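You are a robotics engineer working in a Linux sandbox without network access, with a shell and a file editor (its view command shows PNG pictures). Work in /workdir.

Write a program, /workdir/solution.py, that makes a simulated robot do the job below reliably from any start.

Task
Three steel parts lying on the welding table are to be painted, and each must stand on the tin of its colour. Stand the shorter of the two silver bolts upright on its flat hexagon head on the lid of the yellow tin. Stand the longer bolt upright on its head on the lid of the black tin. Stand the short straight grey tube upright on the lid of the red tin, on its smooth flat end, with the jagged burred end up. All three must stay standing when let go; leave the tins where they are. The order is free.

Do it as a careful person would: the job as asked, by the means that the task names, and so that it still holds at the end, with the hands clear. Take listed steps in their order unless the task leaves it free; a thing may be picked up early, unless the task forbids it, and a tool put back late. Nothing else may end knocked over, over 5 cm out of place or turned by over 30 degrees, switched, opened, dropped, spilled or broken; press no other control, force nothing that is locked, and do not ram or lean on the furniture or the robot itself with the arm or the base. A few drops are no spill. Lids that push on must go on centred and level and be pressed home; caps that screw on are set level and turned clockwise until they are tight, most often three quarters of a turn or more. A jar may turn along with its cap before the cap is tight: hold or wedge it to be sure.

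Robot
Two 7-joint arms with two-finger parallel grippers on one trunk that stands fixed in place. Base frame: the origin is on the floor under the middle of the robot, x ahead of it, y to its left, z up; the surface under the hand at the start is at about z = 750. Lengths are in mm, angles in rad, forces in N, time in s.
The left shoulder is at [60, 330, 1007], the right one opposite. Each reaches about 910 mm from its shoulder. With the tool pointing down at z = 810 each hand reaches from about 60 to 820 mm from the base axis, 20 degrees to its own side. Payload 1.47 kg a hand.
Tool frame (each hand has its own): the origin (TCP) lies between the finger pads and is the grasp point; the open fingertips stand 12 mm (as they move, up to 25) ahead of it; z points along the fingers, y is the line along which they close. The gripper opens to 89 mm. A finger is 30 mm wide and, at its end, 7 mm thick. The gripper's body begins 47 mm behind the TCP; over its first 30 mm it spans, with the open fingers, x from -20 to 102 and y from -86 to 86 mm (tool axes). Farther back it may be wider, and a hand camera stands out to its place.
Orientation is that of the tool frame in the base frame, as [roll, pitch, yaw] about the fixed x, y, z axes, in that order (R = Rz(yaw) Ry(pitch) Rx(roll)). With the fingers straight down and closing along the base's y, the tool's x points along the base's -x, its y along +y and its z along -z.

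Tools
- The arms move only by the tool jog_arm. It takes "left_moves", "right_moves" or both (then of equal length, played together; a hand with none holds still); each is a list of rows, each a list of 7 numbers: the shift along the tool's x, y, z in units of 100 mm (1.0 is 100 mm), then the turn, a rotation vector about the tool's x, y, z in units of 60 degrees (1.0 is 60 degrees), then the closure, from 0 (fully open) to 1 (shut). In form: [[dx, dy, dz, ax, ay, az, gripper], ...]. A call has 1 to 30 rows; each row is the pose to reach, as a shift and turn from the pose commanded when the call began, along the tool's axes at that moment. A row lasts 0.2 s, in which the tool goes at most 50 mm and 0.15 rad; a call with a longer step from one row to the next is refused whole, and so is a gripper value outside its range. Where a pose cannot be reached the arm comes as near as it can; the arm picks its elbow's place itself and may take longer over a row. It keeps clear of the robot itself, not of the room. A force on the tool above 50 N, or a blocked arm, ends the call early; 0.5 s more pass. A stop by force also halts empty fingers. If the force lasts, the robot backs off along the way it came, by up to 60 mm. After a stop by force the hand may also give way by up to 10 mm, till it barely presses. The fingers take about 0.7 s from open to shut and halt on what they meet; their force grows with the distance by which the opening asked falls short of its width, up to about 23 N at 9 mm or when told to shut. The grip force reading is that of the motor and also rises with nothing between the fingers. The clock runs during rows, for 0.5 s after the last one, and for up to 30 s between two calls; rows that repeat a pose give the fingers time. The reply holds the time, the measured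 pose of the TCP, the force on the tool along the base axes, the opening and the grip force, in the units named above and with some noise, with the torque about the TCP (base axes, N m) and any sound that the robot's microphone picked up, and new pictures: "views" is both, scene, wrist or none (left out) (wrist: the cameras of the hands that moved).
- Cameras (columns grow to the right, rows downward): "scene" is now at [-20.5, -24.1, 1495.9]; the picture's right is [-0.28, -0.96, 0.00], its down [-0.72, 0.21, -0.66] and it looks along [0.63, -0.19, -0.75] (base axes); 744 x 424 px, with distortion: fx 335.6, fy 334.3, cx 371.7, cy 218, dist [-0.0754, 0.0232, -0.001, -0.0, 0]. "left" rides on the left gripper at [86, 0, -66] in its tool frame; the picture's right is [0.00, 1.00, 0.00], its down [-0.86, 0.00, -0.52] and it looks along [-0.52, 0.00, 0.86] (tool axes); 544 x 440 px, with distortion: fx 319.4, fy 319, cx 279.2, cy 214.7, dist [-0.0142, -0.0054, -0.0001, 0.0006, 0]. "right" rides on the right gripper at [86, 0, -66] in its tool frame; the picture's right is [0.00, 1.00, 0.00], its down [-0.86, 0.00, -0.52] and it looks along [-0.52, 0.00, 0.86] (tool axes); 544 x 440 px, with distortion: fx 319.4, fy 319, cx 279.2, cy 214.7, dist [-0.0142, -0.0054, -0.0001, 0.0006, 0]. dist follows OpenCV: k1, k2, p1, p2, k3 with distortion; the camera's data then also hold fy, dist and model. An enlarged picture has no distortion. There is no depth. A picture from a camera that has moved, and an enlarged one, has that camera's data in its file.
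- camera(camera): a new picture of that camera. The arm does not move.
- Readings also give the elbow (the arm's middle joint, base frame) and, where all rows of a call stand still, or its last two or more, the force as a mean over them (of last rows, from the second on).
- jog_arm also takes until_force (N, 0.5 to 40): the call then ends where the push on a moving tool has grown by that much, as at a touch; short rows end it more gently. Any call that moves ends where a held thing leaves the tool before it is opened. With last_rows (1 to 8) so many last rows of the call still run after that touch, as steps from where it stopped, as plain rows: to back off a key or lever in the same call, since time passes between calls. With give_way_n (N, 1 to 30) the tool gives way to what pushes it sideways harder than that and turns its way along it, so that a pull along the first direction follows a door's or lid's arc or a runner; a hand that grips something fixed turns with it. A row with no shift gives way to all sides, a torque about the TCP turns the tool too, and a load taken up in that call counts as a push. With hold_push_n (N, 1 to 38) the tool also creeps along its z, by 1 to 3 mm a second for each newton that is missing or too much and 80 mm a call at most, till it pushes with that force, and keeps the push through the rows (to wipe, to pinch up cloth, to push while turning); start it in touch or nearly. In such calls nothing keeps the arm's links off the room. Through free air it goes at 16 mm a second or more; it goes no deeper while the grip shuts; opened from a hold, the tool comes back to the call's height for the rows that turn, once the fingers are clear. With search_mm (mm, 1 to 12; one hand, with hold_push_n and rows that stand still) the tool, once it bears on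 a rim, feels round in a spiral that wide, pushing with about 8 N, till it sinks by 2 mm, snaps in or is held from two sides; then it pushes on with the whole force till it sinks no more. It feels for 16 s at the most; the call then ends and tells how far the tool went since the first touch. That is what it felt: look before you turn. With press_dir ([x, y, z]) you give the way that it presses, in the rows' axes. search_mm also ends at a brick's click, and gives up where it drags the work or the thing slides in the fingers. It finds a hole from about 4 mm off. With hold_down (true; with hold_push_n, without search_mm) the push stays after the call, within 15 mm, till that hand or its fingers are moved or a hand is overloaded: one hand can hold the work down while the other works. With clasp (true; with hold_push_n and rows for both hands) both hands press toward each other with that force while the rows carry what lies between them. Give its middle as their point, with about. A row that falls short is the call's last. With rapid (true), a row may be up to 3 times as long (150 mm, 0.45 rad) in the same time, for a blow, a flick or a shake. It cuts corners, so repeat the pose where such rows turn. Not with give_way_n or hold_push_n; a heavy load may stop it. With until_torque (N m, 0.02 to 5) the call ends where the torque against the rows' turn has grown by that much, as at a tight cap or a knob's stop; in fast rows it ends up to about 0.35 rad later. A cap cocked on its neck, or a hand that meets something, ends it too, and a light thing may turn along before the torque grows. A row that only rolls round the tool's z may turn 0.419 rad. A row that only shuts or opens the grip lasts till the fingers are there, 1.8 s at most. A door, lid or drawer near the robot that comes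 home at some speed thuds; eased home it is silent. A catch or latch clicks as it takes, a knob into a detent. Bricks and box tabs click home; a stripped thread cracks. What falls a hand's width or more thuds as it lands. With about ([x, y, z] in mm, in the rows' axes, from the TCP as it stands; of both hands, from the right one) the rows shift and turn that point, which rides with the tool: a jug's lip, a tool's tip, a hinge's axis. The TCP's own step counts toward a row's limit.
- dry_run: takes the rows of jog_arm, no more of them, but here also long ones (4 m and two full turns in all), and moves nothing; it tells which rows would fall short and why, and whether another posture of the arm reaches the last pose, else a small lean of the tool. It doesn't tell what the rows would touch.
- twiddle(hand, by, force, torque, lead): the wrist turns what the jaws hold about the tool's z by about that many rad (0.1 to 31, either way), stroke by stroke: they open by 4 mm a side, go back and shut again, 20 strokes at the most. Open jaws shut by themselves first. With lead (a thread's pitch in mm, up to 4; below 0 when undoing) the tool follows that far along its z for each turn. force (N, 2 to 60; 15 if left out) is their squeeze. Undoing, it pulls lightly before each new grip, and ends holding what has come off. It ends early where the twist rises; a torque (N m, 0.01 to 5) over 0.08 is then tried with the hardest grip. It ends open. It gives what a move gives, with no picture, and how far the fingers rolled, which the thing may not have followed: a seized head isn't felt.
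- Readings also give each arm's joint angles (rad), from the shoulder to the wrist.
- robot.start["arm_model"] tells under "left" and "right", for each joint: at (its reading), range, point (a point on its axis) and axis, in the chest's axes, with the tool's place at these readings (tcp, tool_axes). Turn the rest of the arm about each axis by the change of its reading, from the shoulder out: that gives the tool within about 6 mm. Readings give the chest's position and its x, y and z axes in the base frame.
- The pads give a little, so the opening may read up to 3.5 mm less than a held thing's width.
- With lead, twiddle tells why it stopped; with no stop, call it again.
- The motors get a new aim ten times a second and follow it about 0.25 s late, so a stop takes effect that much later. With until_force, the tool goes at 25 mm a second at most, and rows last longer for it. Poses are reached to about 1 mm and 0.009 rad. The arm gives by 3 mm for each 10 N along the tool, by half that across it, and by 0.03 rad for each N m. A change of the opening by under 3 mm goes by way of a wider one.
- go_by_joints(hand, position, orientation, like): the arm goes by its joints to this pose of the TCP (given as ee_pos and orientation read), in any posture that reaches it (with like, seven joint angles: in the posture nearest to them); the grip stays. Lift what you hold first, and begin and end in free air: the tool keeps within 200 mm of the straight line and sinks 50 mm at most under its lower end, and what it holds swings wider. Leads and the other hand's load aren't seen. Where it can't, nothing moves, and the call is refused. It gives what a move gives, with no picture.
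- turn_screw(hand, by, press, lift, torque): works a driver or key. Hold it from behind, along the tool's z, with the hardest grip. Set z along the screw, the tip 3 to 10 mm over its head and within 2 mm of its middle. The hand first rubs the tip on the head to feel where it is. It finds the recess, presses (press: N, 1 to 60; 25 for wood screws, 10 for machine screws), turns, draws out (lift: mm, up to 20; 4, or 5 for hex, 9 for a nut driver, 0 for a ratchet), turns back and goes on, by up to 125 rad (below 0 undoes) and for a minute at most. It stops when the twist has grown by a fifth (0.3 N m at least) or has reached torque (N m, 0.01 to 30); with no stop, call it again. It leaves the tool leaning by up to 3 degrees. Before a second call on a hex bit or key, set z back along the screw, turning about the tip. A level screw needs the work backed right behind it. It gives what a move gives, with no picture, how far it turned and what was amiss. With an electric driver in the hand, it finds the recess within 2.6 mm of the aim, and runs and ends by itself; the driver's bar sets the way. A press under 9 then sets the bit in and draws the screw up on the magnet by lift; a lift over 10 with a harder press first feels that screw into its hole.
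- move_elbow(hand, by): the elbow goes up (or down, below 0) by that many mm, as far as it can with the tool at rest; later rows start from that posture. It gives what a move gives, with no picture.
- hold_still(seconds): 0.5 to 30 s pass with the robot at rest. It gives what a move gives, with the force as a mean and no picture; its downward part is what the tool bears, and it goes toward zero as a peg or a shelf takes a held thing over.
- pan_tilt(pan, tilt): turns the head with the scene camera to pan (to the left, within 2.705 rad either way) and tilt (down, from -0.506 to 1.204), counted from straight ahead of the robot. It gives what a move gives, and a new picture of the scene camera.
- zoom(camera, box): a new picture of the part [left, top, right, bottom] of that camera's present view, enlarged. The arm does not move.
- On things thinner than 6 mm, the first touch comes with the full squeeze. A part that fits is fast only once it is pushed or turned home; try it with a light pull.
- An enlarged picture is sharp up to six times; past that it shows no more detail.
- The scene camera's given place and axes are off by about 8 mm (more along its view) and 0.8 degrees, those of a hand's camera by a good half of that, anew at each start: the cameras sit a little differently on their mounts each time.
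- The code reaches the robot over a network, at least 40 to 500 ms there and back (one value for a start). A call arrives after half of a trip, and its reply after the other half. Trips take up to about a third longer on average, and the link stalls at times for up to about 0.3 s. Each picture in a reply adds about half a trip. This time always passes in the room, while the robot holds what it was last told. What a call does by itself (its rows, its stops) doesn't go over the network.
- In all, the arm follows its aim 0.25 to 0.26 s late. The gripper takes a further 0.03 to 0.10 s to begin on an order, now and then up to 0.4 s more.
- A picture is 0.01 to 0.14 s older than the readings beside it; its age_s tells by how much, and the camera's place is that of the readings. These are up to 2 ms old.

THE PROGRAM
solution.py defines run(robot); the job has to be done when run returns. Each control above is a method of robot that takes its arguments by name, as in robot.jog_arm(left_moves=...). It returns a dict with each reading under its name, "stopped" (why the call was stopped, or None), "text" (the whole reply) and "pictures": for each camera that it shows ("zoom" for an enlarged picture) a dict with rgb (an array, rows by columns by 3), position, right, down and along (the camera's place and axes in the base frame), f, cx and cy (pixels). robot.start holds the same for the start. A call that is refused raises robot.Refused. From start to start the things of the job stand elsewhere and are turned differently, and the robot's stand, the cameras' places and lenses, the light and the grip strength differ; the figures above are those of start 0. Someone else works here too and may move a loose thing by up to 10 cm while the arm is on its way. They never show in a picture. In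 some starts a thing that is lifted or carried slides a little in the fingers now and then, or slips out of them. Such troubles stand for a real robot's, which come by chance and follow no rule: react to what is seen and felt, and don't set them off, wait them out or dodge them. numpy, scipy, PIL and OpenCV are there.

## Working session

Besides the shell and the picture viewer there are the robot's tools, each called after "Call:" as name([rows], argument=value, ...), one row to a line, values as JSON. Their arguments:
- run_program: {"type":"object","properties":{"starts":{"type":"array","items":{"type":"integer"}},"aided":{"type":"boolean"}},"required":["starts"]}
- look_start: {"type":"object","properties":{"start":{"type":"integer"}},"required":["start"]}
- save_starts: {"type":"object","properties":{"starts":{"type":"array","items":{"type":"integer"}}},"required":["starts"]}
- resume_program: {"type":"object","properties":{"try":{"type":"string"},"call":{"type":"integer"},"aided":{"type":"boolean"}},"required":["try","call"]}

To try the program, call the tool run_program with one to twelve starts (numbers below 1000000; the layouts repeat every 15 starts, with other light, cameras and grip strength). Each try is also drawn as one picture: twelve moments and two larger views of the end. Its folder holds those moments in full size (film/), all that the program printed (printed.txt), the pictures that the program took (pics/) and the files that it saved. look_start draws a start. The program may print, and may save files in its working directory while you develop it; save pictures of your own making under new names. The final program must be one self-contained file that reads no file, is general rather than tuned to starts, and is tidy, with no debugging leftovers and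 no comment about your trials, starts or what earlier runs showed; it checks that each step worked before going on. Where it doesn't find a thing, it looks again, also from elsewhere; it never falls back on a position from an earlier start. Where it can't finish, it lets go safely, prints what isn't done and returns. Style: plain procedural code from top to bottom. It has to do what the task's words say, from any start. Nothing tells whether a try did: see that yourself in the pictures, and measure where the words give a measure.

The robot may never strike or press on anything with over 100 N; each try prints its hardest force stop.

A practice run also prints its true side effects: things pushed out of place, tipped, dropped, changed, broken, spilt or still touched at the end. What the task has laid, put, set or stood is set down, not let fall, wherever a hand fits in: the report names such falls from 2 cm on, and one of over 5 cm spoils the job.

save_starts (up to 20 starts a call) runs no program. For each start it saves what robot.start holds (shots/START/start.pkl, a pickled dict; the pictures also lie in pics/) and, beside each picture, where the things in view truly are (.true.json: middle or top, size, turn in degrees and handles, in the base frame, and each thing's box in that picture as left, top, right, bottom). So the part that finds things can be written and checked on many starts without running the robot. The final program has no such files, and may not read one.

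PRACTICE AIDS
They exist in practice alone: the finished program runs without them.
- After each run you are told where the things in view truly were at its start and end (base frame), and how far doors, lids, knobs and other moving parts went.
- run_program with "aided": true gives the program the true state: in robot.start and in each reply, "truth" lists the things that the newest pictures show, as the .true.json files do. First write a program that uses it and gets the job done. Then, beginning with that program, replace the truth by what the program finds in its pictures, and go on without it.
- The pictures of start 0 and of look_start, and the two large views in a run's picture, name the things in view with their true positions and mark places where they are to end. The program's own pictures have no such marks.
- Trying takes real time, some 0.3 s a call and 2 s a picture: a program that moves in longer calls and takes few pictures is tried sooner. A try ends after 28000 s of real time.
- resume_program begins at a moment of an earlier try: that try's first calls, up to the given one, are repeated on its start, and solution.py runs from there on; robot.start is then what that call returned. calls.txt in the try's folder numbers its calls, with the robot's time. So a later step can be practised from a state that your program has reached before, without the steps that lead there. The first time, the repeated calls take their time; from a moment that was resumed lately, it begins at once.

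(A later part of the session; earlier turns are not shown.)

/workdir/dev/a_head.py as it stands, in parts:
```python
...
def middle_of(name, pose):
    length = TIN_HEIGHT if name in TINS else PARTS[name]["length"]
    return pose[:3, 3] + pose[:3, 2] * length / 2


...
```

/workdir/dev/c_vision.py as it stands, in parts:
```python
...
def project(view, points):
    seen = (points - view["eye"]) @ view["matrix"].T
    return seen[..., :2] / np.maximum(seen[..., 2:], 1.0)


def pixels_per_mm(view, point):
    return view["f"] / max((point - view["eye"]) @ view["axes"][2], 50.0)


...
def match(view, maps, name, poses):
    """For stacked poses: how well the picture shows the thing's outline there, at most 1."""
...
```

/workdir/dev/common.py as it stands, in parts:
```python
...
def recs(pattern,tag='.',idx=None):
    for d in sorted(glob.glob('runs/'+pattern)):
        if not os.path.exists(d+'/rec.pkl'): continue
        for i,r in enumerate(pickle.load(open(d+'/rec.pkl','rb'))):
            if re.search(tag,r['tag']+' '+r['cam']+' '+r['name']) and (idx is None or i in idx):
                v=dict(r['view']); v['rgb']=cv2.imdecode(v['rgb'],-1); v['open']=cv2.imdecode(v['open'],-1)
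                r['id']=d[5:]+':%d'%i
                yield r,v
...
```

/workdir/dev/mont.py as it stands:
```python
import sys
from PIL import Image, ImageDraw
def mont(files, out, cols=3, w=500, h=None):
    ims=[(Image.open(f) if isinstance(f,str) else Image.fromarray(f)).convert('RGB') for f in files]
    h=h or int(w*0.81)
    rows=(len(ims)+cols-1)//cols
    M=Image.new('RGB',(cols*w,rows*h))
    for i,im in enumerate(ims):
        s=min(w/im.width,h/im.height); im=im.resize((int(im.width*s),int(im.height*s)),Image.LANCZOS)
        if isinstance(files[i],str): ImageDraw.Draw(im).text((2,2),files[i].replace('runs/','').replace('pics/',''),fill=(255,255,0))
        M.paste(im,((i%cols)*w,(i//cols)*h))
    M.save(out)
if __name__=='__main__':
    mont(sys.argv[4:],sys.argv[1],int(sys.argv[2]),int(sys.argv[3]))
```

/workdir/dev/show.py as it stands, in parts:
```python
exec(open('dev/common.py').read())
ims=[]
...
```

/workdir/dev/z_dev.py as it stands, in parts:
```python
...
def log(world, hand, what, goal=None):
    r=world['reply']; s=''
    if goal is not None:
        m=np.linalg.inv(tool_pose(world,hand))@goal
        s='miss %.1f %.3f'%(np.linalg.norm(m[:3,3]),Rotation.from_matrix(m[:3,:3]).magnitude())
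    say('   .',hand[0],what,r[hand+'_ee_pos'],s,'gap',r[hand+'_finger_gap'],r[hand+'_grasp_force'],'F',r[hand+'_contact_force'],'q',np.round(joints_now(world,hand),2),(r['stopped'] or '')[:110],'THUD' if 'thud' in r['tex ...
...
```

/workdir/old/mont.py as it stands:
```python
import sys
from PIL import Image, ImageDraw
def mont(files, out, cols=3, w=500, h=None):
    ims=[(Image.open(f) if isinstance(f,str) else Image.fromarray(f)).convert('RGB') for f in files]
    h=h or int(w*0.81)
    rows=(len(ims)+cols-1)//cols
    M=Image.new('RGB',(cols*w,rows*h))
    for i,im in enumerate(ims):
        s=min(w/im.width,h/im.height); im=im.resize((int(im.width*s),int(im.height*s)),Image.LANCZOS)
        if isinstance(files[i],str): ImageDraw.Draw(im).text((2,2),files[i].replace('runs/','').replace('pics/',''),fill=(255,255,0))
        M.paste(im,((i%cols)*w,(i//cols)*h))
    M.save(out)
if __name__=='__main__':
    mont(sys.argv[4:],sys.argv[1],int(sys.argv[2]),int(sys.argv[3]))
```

View /workdir/pics/m.png

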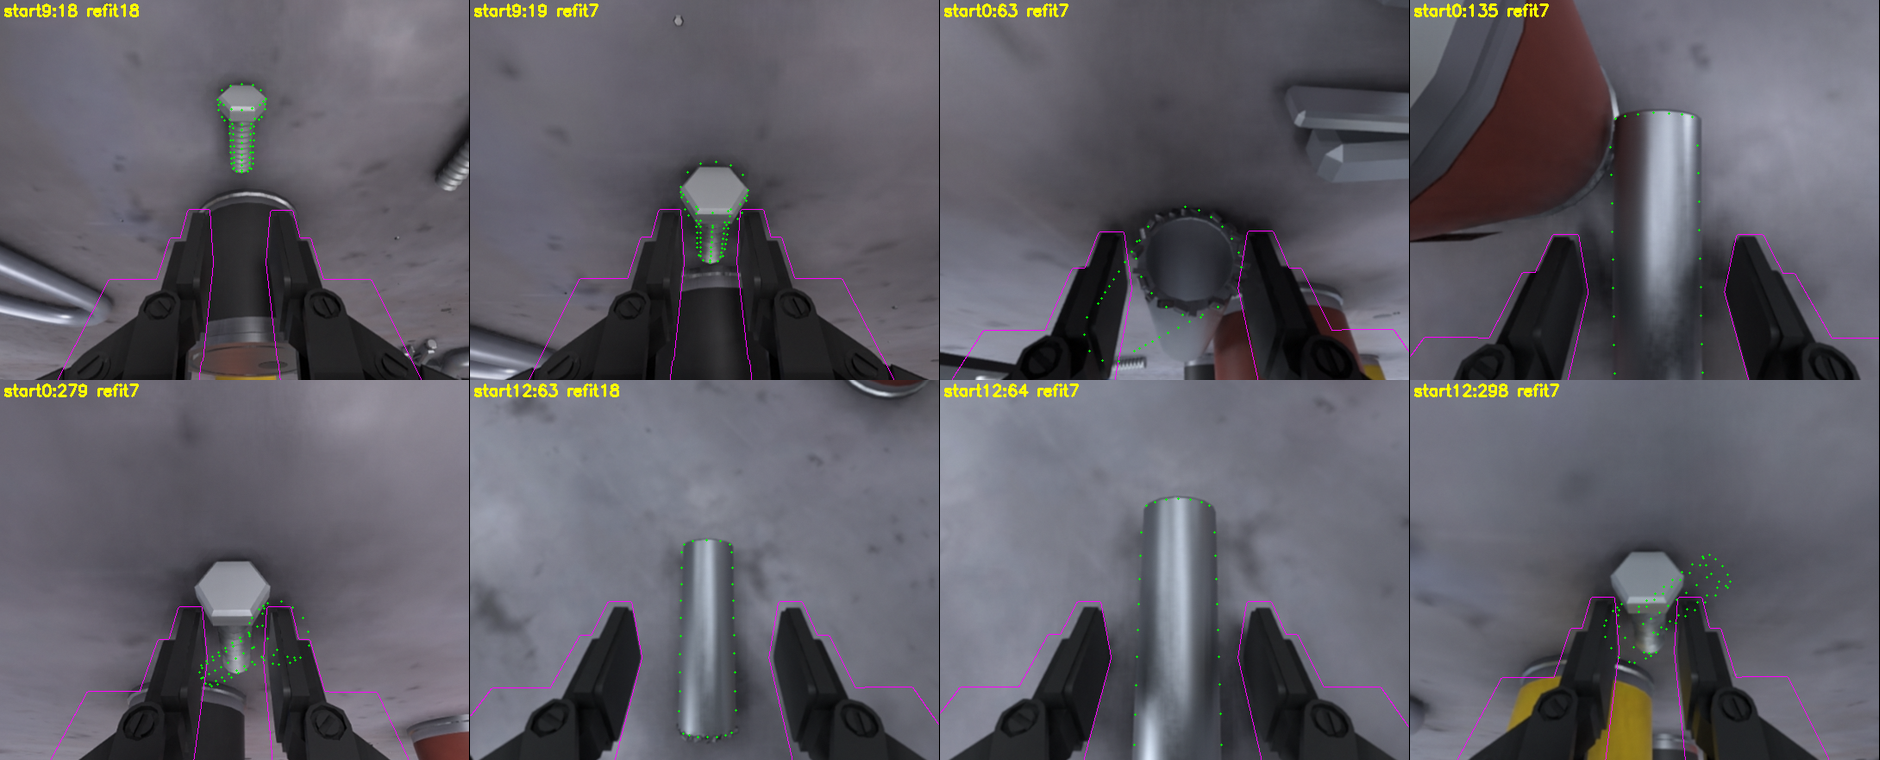

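```bash
cd /workdir; grep -h -E "bears|held |LOST|SET DOWN|refit20|refit14|calibrate|refused" runs/005_start*/log.txt | cut -c1-150; echo; grep -h "is_still_there.* up lid" runs/005_start*/log.txt | awk '$7!="" {k=$5" "$6" "$(NF-4)" "$(NF-5); if(!(k in s)){s[k]=1; print}}' | cut -c1-170; echo; sed -n '/#272 /,$p' runs/005_start9/log.txt | cut -c1-210 | head -32
```

```text
  12.7 calibrate right [2.4 2.6 3.8] 0.63
  26.8 calibrate left [-1.7 -2.2  9.3] 0.68
  99.4 bears True dz 2.9
 129.1    . r jog 24 [564.7, -148.5, 918.8] miss 189.9 2.650 gap 0.0 18.8 F [0.7, -0.7, 0.3] q [ 0.05  0.74  0.04  1.24  0.57  1.78 -2.38] stopped in 
 129.1 LOST short bolt [ 565. -148.  919.]
 173.5 #45 refit20 right yellow tin 0.34 [ 859 -102] up; 0.17 [907 -63] up  TRUE [ 862 -101  800] yaw 73 tilt 0
 181.5 bears True dz -0.9
 181.5 #46 refit14 right yellow tin 0.35 [ 854 -101] up; 0.33 [ 914 -163] up  TRUE [ 862 -101  800] yaw 73 tilt 0
 181.5 held short bolt [0.1 0.1 1.4] tilt 0
 216.0    . l jog 24 [657.7, 186.3, 938.9] miss 58.0 0.589 gap 0.0 18.5 F [0.3, 0.3, -0.4] q [ 0.27  0.22 -0.04  2.08 -1.43  0.29 -0.4 ] stopped in ro
 216.0 LOST tube [658. 186. 939.]
   8.6 calibrate right [-0.4 -4.9  1.1] 0.7
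  22.6 calibrate left [-0.1  2.   1. ] 0.61
  88.9 #29 refit20 right black tin 0.49 [779 -52] up; 0.15 [830 -96] up  TRUE [780 -53 800] yaw 11 tilt 0
  95.9 bears True dz -0.1
  95.9 #30 refit14 right black tin 0.42 [776 -52] up; 0.33 [836  11] up  TRUE [780 -53 800] yaw 11 tilt 0
  95.9 held long bolt [ 0.1 -0.5  0.1] tilt 1
 121.6    . l jog 7 [321.8, 216.5, 820.4] miss 69.4 0.585 gap 0.1 16.3 F [-0.4, -0.2, 0.2] q [ 0.29 -0.12  0.03  2.61  0.17  0.96  0.31] stopped in ro
 121.6 LOST tube [322. 216. 820.]
 162.6 bears True dz 2.0
 187.6    . l jog 24 [377.3, 176.3, 914.0] miss 179.1 1.206 gap 0.1 18.0 F [-0.2, 0.3, 0.4] q [ 0.76 -0.22 -0.06  2.45 -0.47  1.11  1.98] stopped in r
 187.6 LOST tube [377. 176. 914.]
 663.3    . l jog 19 [429.6, -84.4, 902.8] miss 172.3 1.621 gap 0.1 17.0 F [-1.0, -0.3, -0.1] q [ 0.65  0.75  0.07  1.17  0.3   1.68 -2.33] stopped in
 663.3 LOST short bolt [430. -84. 903.]
  14.3 calibrate right [0.2 1.5 1.6] 0.68
  28.3 calibrate left [ 1.4 -0.2 -6.7] 0.61
 941.3    . l jog 20 [462.3, -18.9, 916.3] miss 146.4 1.034 gap 0.1 20.2 F [-0.7, -1.9, 0.7] q [ 0.81  0.71 -0.08  1.16 -0.05  1.76 -2.06] stopped in 
 941.3 LOST long bolt [462. -19. 916.]
 985.5    . l jog 5 [421.2, 25.2, 898.2] miss 1.1 0.002 gap 0.2 20.4 F [0.0, -0.4, -0.3] q [ 0.92  0.06  0.08  2.35 -1.16  0.92  2.17] stopped in row 
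 985.5 LOST long bolt [421.  25. 898.]
1033.0 #264 refit20 left black tin 0.62 [ 550 -132] up; 0.16 [ 558 -185] up  TRUE [ 551 -133  800] yaw 33 tilt 0
1040.7 bears True dz 0.1
1040.7 #265 refit14 left black tin 0.45 [ 551 -130] up; 0.32 [ 546 -190] up  TRUE [ 551 -133  800] yaw 33 tilt 0
1040.7 held long bolt [ 0.  -1.7 -0.1] tilt 1
1082.1 #274 refit20 right red tin 0.47 [511 128] up; 0.16 [456  83] up  TRUE [512 128 800] yaw 173 tilt 0
1089.6 bears True dz 1.2
1089.6 #275 refit14 right red tin 0.40 [510 126] up; 0.17 [446 127] up  TRUE [512 128 800] yaw 173 tilt 0
1089.6 held tube [-3.2  5.8 -1.1] tilt 1

 188.4 #50 is_still_there scene short bolt 0.62 [ 861 -100] up lid; 0.30 [846 -98] up lid  TRUE [ 861 -101  874] yaw -114 tilt 0
 102.6 #35 is_still_there scene long bolt 0.58 [778 -51] up lid; 0.38 [790 -52] up lid  TRUE [781 -51 882] yaw -130 tilt 0
1049.6 #270 is_still_there scene long bolt 0.66 [ 554 -132] up lid; 0.41 [ 544 -130] up lid  TRUE [ 552 -134  882] yaw 134 tilt 0
1097.9 #281 is_still_there scene tube 0.62 [508 135] up lid; 0.54 [544 143] 12 lid  TRUE [508 133 905] yaw -121 tilt 0

1062.6 #272 refit18 right tube 0.66 [365 178] 179; 0.50 [368 179] 0  TRUE [365 180 767] yaw -90 tilt 90
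1064.8    . r jog 3 [352.6, 178.2, 823.0] miss 1.2 0.004 gap 59.5 0.1 F [0.5, 0.1, -0.4] q [ 1.26  0.51 -0.01  1.93 -1.13  0.81  2.13]  
1067.5    . r jog 9 [350.9, 178.0, 781.6] miss 0.6 0.004 gap 59.5 0.1 F [-0.1, 0.5, -0.6] q [ 1.27  0.59 -0.03  1.91 -1.19  0.77  2.21]  
1070.6    . r jog 18 [351.6, 178.4, 775.6] miss 8.0 0.002 gap 59.5 0.2 F [-0.9, 0.6, -0.4] q [ 1.27  0.61 -0.03  1.91 -1.2   0.77  2.22] stopped in row 11 (right hand): the force on the tool changed by as much 
1071.8    . r jog 1 [350.5, 178.0, 779.7] miss 0.9 0.006 gap 59.5 0.0 F [-0.1, -0.1, -0.1] q [ 1.27  0.6  -0.02  1.91 -1.19  0.78  2.22]  
1071.8 #273 refit7 right tube 0.43 [366 178] 0; 0.38 [365 178] -178  TRUE [365 180 767] yaw -90 tilt 90
1074.4    . r fingers [350.5, 178.3, 780.1]  gap 33.4 26.9 F [-0.3, -0.2, 0.8] q [ 1.27  0.6  -0.02  1.91 -1.19  0.78  2.22]  
1074.4 route 26 [940. 959.]
1076.8    . r jog 7 [350.8, 177.0, 939.7] miss 1.4 0.003 gap 33.4 27.1 F [-0.5, -0.7, -2.4] q [ 1.23  0.29  0.05  1.91 -0.97  0.96  1.88]  
1082.1    . r jog 22 [517.2, 118.7, 958.3] miss 1.5 0.007 gap 33.4 27.2 F [-0.1, 0.4, -3.5] q [0.43 0.55 0.14 1.5  0.81 1.16 1.29]  
1082.1 #274 refit20 right red tin 0.47 [511 128] up; 0.16 [456  83] up  TRUE [512 128 800] yaw 173 tilt 0
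1085.0    . r jog 7 [514.7, 118.8, 931.0] miss 1.4 0.005 gap 33.4 26.3 F [0.1, -0.5, -1.7] q [0.43 0.56 0.14 1.55 0.83 1.11 1.25]  
1089.6    . r jog 24 [514.9, 118.3, 919.7] miss 7.6 0.001 gap 33.4 27.2 F [0.4, 0.1, -0.1] q [0.43 0.58 0.15 1.56 0.83 1.09 1.24] stopped in row 19 (right hand): the force on the tool changed by as much as was 
1089.6 bears True dz 1.2
1089.6 #275 refit14 right red tin 0.40 [510 126] up; 0.17 [446 127] up  TRUE [512 128 800] yaw 173 tilt 0
1089.6 held tube [-3.2  5.8 -1.1] tilt 1
1092.5    . r fingers [515.1, 118.7, 919.7]  gap 59.9 0.0 F [0.6, -0.8, 0.3] q [0.43 0.58 0.15 1.56 0.83 1.09 1.24]  
1094.4    . r jog 5 [535.4, 77.3, 964.6] miss 0.8 0.002 gap 59.9 0.1 F [-0.4, -0.3, 0.1] q [0.36 0.52 0.12 1.51 0.8  1.23 1.26]  
1094.4 route 25 [1005. 1070.]
1095.7    . r jog 2 [535.8, 75.9, 1005.6] miss 1.8 0.002 gap 59.9 0.0 F [-0.5, 0.7, 0.0] q [0.35 0.49 0.12 1.45 0.78 1.3  1.32]  
1097.9    . r swing 0.01 [379.6, -429.2, 1069.5] miss 0.6 0.010 gap 59.9 0.0 F [-0.3, -0.3, -0.5] q [-0.3  -0.5  -0.    2.22  0.    1.42  0.74]  
1097.9 #276 is_still_there scene yellow tin 0.75 [ 815 -125] up  TRUE [ 816 -127  800] yaw 145 tilt 0
1097.9 #277 is_still_there scene black tin 0.79 [ 554 -133] up  TRUE [ 551 -133  800] yaw 33 tilt 0
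1097.9 #278 is_still_there scene red tin 0.63 [510 128] up  TRUE [512 128 800] yaw 173 tilt 0
1097.9 #279 is_still_there scene short bolt 0.67 [ 457 -141] 0; 0.38 [ 447 -140] 1  TRUE [ 454 -140  759] yaw -90 tilt 95
1097.9 #280 is_still_there scene long bolt 0.65 [ 554 -132] up lid; 0.41 [ 544 -130] up lid  TRUE [ 552 -134  882] yaw 134 tilt 0
1097.9 #281 is_still_there scene tube 0.62 [508 135] up lid; 0.54 [544 143] 12 lid  TRUE [508 133 905] yaw -121 tilt 0
```

```bash
cd /workdir; sed -n '/#252 /,/#262 /p' runs/005_start12/log.txt | cut -c1-260; head -5 runs/005_start12/calls.txt; ls runs/005_start12 ; grep -h -B4 LOST runs/005_start*/log.txt | grep -E "fingers|jog|LOST" | sed -E 's/q \[[^]]*\]//' | cut -c1-230
```

```text
 651.8 #252 refit18 left short bolt 0.50 [404 -92] 5; 0.34 [404 -91] -179  TRUE [404 -90 759] yaw -90 tilt 95
 653.4    . l jog 4 [422.6, -91.2, 824.2] miss 0.6 0.008 gap 40.0 0.1 F [-0.5, -0.6, -0.5] q [ 0.64  0.84  0.05  1.26  0.4   1.54 -2.48]  
 655.8    . l jog 9 [422.2, -90.3, 783.1] miss 0.4 0.008 gap 40.0 0.1 F [-0.5, 0.1, 0.5] q [ 0.64  0.89  0.06  1.3   0.4   1.45 -2.51]  
 658.0    . l jog 18 [422.6, -90.7, 778.5] miss 9.4 0.001 gap 40.0 0.2 F [0.3, 0.5, 0.0] q [ 0.64  0.9   0.06  1.29  0.4   1.45 -2.51] stopped in row 8 (left hand): the force on the tool changed by as much as was asked; the commanded pose now li 
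 658.8    . l jog 1 [422.0, -90.7, 779.5] miss 1.2 0.007 gap 40.0 0.1 F [0.6, -0.1, 0.9] q [ 0.64  0.89  0.06  1.3   0.4   1.44 -2.51]  
 658.8 #253 refit7 left short bolt 0.55 [404 -90] 0; 0.35 [404 -94] 169  TRUE [404 -90 759] yaw -90 tilt 95
 660.6    . l fingers [422.7, -91.1, 780.0]  gap 13.9 22.0 F [-0.6, 0.0, 0.4] q [ 0.64  0.89  0.06  1.3   0.4   1.44 -2.5 ]  
 660.6 route 24 [900. 931.]
 662.2    . l jog 5 [420.9, -90.4, 900.0] miss 1.9 0.002 gap 7.5 2.1 F [0.1, 0.3, 0.1] q [ 0.61  0.74  0.09  1.22  0.38  1.66 -2.41]  
 663.3    . l jog 19 [429.6, -84.4, 902.8] miss 172.3 1.621 gap 0.1 17.0 F [-1.0, -0.3, -0.1] q [ 0.65  0.75  0.07  1.17  0.3   1.68 -2.33] stopped in row 3 (left hand): the held thing left the tool; the commanded pose is now the measured one 
 663.3 LOST short bolt [430. -84. 903.]
 665.1    . l fingers [430.4, -83.5, 902.3]  gap 39.8 0.0 F [0.1, 0.3, 0.3] q [ 0.64  0.75  0.07  1.17  0.3   1.68 -2.33]  
 666.6    . l jog 5 [430.9, -83.8, 969.0] miss 1.8 0.000 gap 39.8 0.1 F [0.0, 0.3, 0.4] q [ 0.63  0.74  0.09  1.01  0.3   1.85 -2.27]  
 666.6 route 95 [ 969. 1070.]
 669.5    . l swing 0.01 [380.8, 428.3, 1069.8] miss 1.0 0.004 gap 39.8 0.0 F [0.4, -0.1, 0.0] q [-0.3  -0.48 -0.    2.2   0.    1.43 -1.35]  
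 669.5 #254 is_still_there scene yellow tin 0.76 [ 609 -112] up  TRUE [ 613 -114  800] yaw 60 tilt 0
 669.5 #255 is_still_there scene black tin 0.83 [780 -53] up  TRUE [780 -53 800] yaw 11 tilt 0
 669.5 #256 is_still_there scene red tin 0.79 [650 282] up  TRUE [647 279 800] yaw 92 tilt 0
 669.5 #257 search scene short bolt 0.44 [509 -76] 7; 0.19 [529 -75] 11  TRUE [515 -81 759] yaw -77 tilt 95
 669.5 #258 search scene short bolt 0.42 [509 -75] 10; 0.16 [527 -74] 7  TRUE [515 -81 759] yaw -77 tilt 95
 669.5 #259 search scene short bolt 0.48 [511 -77] 3; 0.33 [501 -78] 2  TRUE [515 -81 759] yaw -77 tilt 95
 669.5 #260 search scene short bolt 0.05 [ 179 -627] -126; 0.04 [ 193 -616] -117  TRUE [515 -81 759] yaw -77 tilt 95
 669.5 #261 search scene short bolt 0.10 [ 734 -633] 0; 0.10 [ 491 -436] -83  TRUE [515 -81 759] yaw -77 tilt 95
 669.5 #262 search scene short bolt 0.10 [335 164] 0; 0.08 [162 143] 49  TRUE [515 -81 759] yaw -77 tilt 95
1 1.4 s pan_tilt
2 4.0 s go_by_joints
3 6.2 s go_by_joints
4 6.2 s zoom
5 8.6 s go_by_joints
calls.txt
film
film.png
log.txt
pics
printed.txt
rec.pkl
solution.py
 126.1    . r fingers [564.1, -148.1, 778.9]  gap 13.8 22.9 F [-0.5, -0.4, 0.4]   
 128.2    . r jog 6 [564.7, -149.0, 918.3] miss 1.2 0.003 gap 0.0 18.6 F [-0.4, -0.1, -1.3]   
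 129.1    . r jog 24 [564.7, -148.5, 918.8] miss 189.9 2.650 gap 0.0 18.8 F [0.7, -0.7, 0.3]  stopped in row 1 (right hand): the held thing left the tool; the commanded pose is now the measured one 
 129.1 LOST short bolt [ 565. -148.  919.]
 209.4    . l fingers [453.3, 180.4, 780.5]  gap 33.3 23.0 F [1.5, -0.4, -0.3]   
 211.3    . l jog 5 [453.6, 180.6, 879.8] miss 0.8 0.002 gap 33.3 23.0 F [-0.2, 0.4, -2.9]   
 216.0    . l jog 24 [657.7, 186.3, 938.9] miss 58.0 0.589 gap 0.0 18.5 F [0.3, 0.3, -0.4]  stopped in row 20 (left hand): the held thing left the tool; the commanded pose is now the measured one THUD
 216.0 LOST tube [658. 186. 939.]
 119.4    . l fingers [310.8, 228.9, 779.9]  gap 33.1 21.5 F [0.0, -0.6, -0.2]   
 120.5    . l jog 2 [310.6, 229.0, 820.2] miss 0.4 0.000 gap 26.9 2.5 F [-0.2, 0.4, 0.6]   
 121.6    . l jog 7 [321.8, 216.5, 820.4] miss 69.4 0.585 gap 0.1 16.3 F [-0.4, -0.2, 0.2]  stopped in row 3 (left hand): the held thing left the tool; the commanded pose is now the measured one 
 121.6 LOST tube [322. 216. 820.]
 183.7    . l fingers [364.6, 162.7, 778.8]  gap 33.0 22.0 F [0.7, 0.3, 0.8]   
 185.4    . l jog 5 [365.1, 163.2, 898.3] miss 0.9 0.002 gap 33.0 21.7 F [0.2, 0.6, -2.3]   
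 187.6    . l jog 24 [377.3, 176.3, 914.0] miss 179.1 1.206 gap 0.1 18.0 F [-0.2, 0.3, 0.4]  stopped in row 9 (left hand): the held thing left the tool; the commanded pose is now the measured one THUD
 187.6 LOST tube [377. 176. 914.]
 660.6    . l fingers [422.7, -91.1, 780.0]  gap 13.9 22.0 F [-0.6, 0.0, 0.4]   
 662.2    . l jog 5 [420.9, -90.4, 900.0] miss 1.9 0.002 gap 7.5 2.1 F [0.1, 0.3, 0.1]   
 663.3    . l jog 19 [429.6, -84.4, 902.8] miss 172.3 1.621 gap 0.1 17.0 F [-1.0, -0.3, -0.1]  stopped in row 3 (left hand): the held thing left the tool; the commanded pose is now the measured one 
 663.3 LOST short bolt [430. -84. 903.]
 936.5    . l fingers [408.5, -9.1, 779.4]  gap 13.9 27.2 F [0.0, 0.5, 1.3]   
 938.4    . l jog 5 [409.7, -8.7, 897.7] miss 2.1 0.002 gap 13.9 26.7 F [-0.5, 0.8, -0.6]   
 941.3    . l jog 20 [462.3, -18.9, 916.3] miss 146.4 1.034 gap 0.1 20.2 F [-0.7, -1.9, 0.7]  stopped in row 10 (left hand): the held thing left the tool; the commanded pose is now the measured one THUD
 941.3 LOST long bolt [462. -19. 916.]
 983.1    . l fingers [422.2, 24.9, 778.5]  gap 14.1 26.9 F [-0.1, -0.5, -0.3]   
 985.5    . l jog 5 [421.2, 25.2, 898.2] miss 1.1 0.002 gap 0.2 20.4 F [0.0, -0.4, -0.3]  stopped in row 5 (left hand): the held thing left the tool; the commanded pose is now the measured one 
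 985.5 LOST long bolt [421.  25. 898.]
```

```bash
cd /workdir; grep -h -E "fingers|left the tool|^held|LOST" runs/00[34]*/printed.txt | grep -v -E "fingers.*gap (3[89]|4|6|8)" | sed -E 's/ q \[[^]]*\]//; s/miss.*gap/gap/; s/F \[[^]]*\]//' | cut -c1-130 | awk '/fingers/{printf "\n%s close; ",$1; next} /left the tool/{printf "%s %s STOP z=%s gap %s F %s; ",$1,$3,$(NF>0?6:6),"",""; match($0,/gap [0-9.]+ [0-9.]+/); printf "%s; ",substr($0,RSTART,RLENGTH); next} /^held/{match($0,/\[[^]]*\]/); printf "%s %s; ",$2,substr($0,RSTART,RLENGTH)} /LOST/{printf "LOST"}' | sed 's/  */ /g'
```

```text
23.2 close; lifted [0.5 1.3 0.9]; over [0.3 0.5 0.3]; down [1.2 0.2 0.2]; 
58.2 close; lifted [0.4 0.1 1. ]; over [-0.1 0.6 -0.7]; down [ 0.1 0.5 -0. ]; 
103.3 close; lifted [ 0.7 -0.3 -0.2]; over [ 1.1 0.1 -0.7]; down [ 0.2 -0.6 -0.4]; 
143.4 close; lifted [-0.6 -1.8 0.2]; over [ 0.6 -0.8 0. ]; down [ 0.4 -1. 0.2]; 
174.0 close; lifted [ 1.4 1.1 -29.2]; LOST
194.6 close; lifted [0.6 0.1 0.8]; over [-0.4 -0.9 -0.5]; down [-0.5 0.2 0.3]; 
17.9 close; lifted [ 2.6 0. -28.9]; LOST
34.5 close; lifted [ 0.4 -0.6 0.2]; over [ -70.1 103.2 -161. ]; LOST
62.0 close; lifted [ 1. -0. 0.2]; over [ 0.2 -1. -0.7]; down [ 0.3 -1.1 -0.6]; 
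94.8 close; lifted [ 0.6 -0.1 0.5]; over [-0.1 1.1 -0.3]; down [ 0.7 0.9 -0.9]; 
162.2 close; lifted [ 44.2 69.1 -29.3]; LOST
185.2 close; lifted [ 0.4 -0.1 0.7]; 188.4 jog STOP z=938.1] gap F ; gap 0.0 17.3; over [ 22.1 -46.3 -157.6]; LOST
203.8 close; lifted [ 2.3 -7.7 -29. ]; 205.8 jog STOP z=826.6] gap F ; gap 0.0 15.9; over [ -1. -8.6 -47.4]; LOST
222.3 close; lifted [-0.1 -0.8 0.7]; over [-0.5 0.2 0.5]; down [-0.5 0.5 1. ]; 
20.5 close; lifted [-0.4 -0.9 0.4]; over [ 0.7 -0.5 0.1]; down [ 1. -0.7 0.3]; 
53.2 close; lifted [ 0.7 -0. 0.2]; over [-1. -0.6 0.2]; down [-0.6 0.2 0.3]; 
93.4 close; lifted [ 0. -0.9 -0.1]; over [-0.5 -0.6 -0.2]; down [-1. 0.2 0. ]; 
126.9 close; lifted [ 1.1 -0.3 0.5]; over [0.1 1.1 0.8]; down [0.1 1.2 1. ]; 
161.7 close; lifted [ 0.7 -0. -0.4]; 165.5 jog STOP z=982.6] gap F ; gap 0.0 22.6; over [ 9.5 -1.7 -203.1]; LOST
183.5 close; lifted [-0.3 0.6 0.2]; over [ 0.6 -0.3 -0.2]; down [0.3 0.1 0. ]; 
19.5 close; lifted [ 0.8 -0.1 -0.2]; over [-0.6 -0.9 0.4]; down [-0.5 -0.5 0.3]; 
48.7 close; lifted [ 0.2 -0.1 0.4]; over [0.2 0.4 0.1]; down [0. 0.5 0.4]; 
81.7 close; lifted [ 0.5 -0.2 -0.4]; over [-0.3 0.1 0.2]; down [-0.5 -0. 0.4]; 
114.3 close; lifted [ 1.8 -0.9 0.4]; over [ 0.6 0.9 -0.7]; down [ 0.8 1.7 -0.3]; 
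150.5 close; lifted [0.5 1.4 0.2]; over [ 1.1 -0.6 -0.8]; down [ 0.2 -1. -0.9]; 
25.4 close; lifted [ 16.1 10.6 -29.5]; 28.5 jog STOP z=810.5] gap F ; gap 0.0 20.8; over [ 16. 10.4 -30. ]; LOST
52.7 close; lifted [-0.8 -0.4 -0.1]; over [ -39. -26. -131.6]; LOST
81.3 close; lifted [-0. 0.7 -1.4]; over [-1.1 0.8 -3. ]; down [ 0.9 0.2 -0.8]; 
122.1 close; lifted [ 3.5 19.2 -29.4]; LOST
148.5 close; lifted [-59.7 -76.5 -30.3]; LOST
172.6 close; lifted [0.2 0. 0.6]; over [ 0.3 -0.1 -1.1]; down [ 0. -0.2 -0.5]; 
211.2 close; lifted [ 1.2 -0.8 -29.6]; LOST
234.4 close; lifted [-0.8 -0.1 0.3]; over [ 2.1 -106.5 -104.7]; LOST
268.4 close; lifted [0.2 0.3 0.3]; over [ 3.6 2. -2.1]; down [ 3.8 2.1 -3.3]; 
```

```bash
cd /workdir; cat > dev/stats.py <<'E'
import sys,glob,re,collections,numpy as np
D=collections.defaultdict(lambda:([],[],[],[]))
for f in sum([glob.glob('runs/%s/log.txt'%p) for p in sys.argv[1:]],[]):
    for l in open(f):
        m=re.match(r'\s*\S+ #(\d+) (\S+) (\S+) (\w+ \w+|tube) (.*) TRUE \[(.*?)\]',l) 
        m=re.match(r'\s*\S+ #(\d+) (\S+) (\S+) (tube|\w+ \w+) (.*) TRUE \[(.*?)\]',l)
        if not m: continue
        t=np.array(m[6].split(),float); k=(m[2],'scene' if m[3]=='scene' else 'hand',m[4].split()[-1],'up' if t[2]>860 else '')
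        F=[(float(q),np.linalg.norm(np.array(p.split(),float)-t[:2])) for q,p in re.findall(r'(-?\d\.\d\d) \[(.*?)\]',m[5])]
        tol=45 if m[2]=='search' else 14
        if F and F[0][1]<tol:
            D[k][0].append(F[0][0]); D[k][1].append(F[0][1])
            if len(F)>1: D[k][2].append(F[0][0]-F[1][0])
        else: D[k][3].append(F[0][0] if F else 0)
for k in sorted(D):
    a,e,g,b=D[k]
    print(' '.join(k).ljust(32),'n%3d'%len(a),('q %.2f %.2f %.2f err %.0f margin %.2f'%(*np.percentile(a,[0,50,100]),max(e),min(g+[1]))) if a else '','| wrong n%d max %.2f'%(len(b),max(b)) if b else '')
E
python3 dev/stats.py '005*'
```

```text
inspect hand bolt                n 82 q 0.49 0.63 0.68 err 9 margin 0.16 
inspect hand tin                 n  9 q 0.64 0.68 0.79 err 4 margin 0.56 
inspect hand tube                n 50 q 0.58 0.61 0.69 err 5 margin 0.06 
is_still_there scene bolt        n154 q 0.56 0.68 0.73 err 7 margin 0.21 
is_still_there scene bolt up     n100 q 0.57 0.61 0.66 err 3 margin 0.19 
is_still_there scene tin         n387 q 0.62 0.75 0.85 err 4 margin 1.00 
is_still_there scene tube        n125 q 0.68 0.72 0.74 err 5 margin 0.12 
is_still_there scene tube up     n  1 q 0.62 0.62 0.62 err 2 margin 0.08 
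refit14 hand tin                 n  4 q 0.35 0.41 0.45 err 8 margin 0.02 
refit18 hand bolt                n 79 q 0.50 0.62 0.66 err 3 margin 0.16 | wrong n1 max 0.04
refit18 hand tube                n 49 q 0.49 0.62 0.66 err 2 margin 0.01 
refit20 hand tin                 n  4 q 0.34 0.48 0.62 err 3 margin 0.17 
refit7 hand bolt                 n 58 q 0.01 0.06 0.62 err 14 margin 0.00 | wrong n21 max 0.07
refit7 hand tube                 n 48 q 0.39 0.45 0.52 err 3 margin 0.05 | wrong n1 max 0.40
search scene bolt                n 18 q 0.37 0.49 0.64 err 8 margin 0.04 | wrong n21 max 0.23
search scene tin                 n  9 q 0.56 0.68 0.79 err 36 margin 1.00 | wrong n13 max 0.00
search scene tube                n  6 q 0.61 0.67 0.70 err 4 margin 0.12 | wrong n4 max 0.38
```

```bash
cd /workdir; cat > /tmp/q.py <<'E'
exec(open('dev/common.py').read())
S=[];seen=set()
for r,v in recs('005*','(inspect|is_still|refit18).* tube'):
    p=r['fits'][0][1]; k=(r['id'].split(':')[0],r['tag'],tuple((v['eye']/30).round()),tuple((p[:3,3]/40).round()))
    if k in seen: continue
    seen.add(k); S.append((r['id'],r['tag'],v,r['fits']))
pickle.dump(S,open('/tmp/tubes.pkl','wb'))
ims=[]
for i,t,v,F in S:
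    c=project(v,middle_of('tube',F[0][1])); h=int(72*pixels_per_mm(v,middle_of('tube',F[0][1])))
    im=cv2.resize(cv2.getRectSubPix(v['rgb'],(2*h,2*h),tuple(map(float,c))),(300,300),interpolation=cv2.INTER_CUBIC)
    cv2.putText(im,'%s %.2f %.2f'%(t[:7],F[0][0],F[1][0]),(4,16),0,0.5,(255,255,0),1); ims.append(im)
print(len(ims)); mont(ims[:24],'pics/m.png',6,300,300)
E
python3 /tmp/q.py
```

```text
20
```

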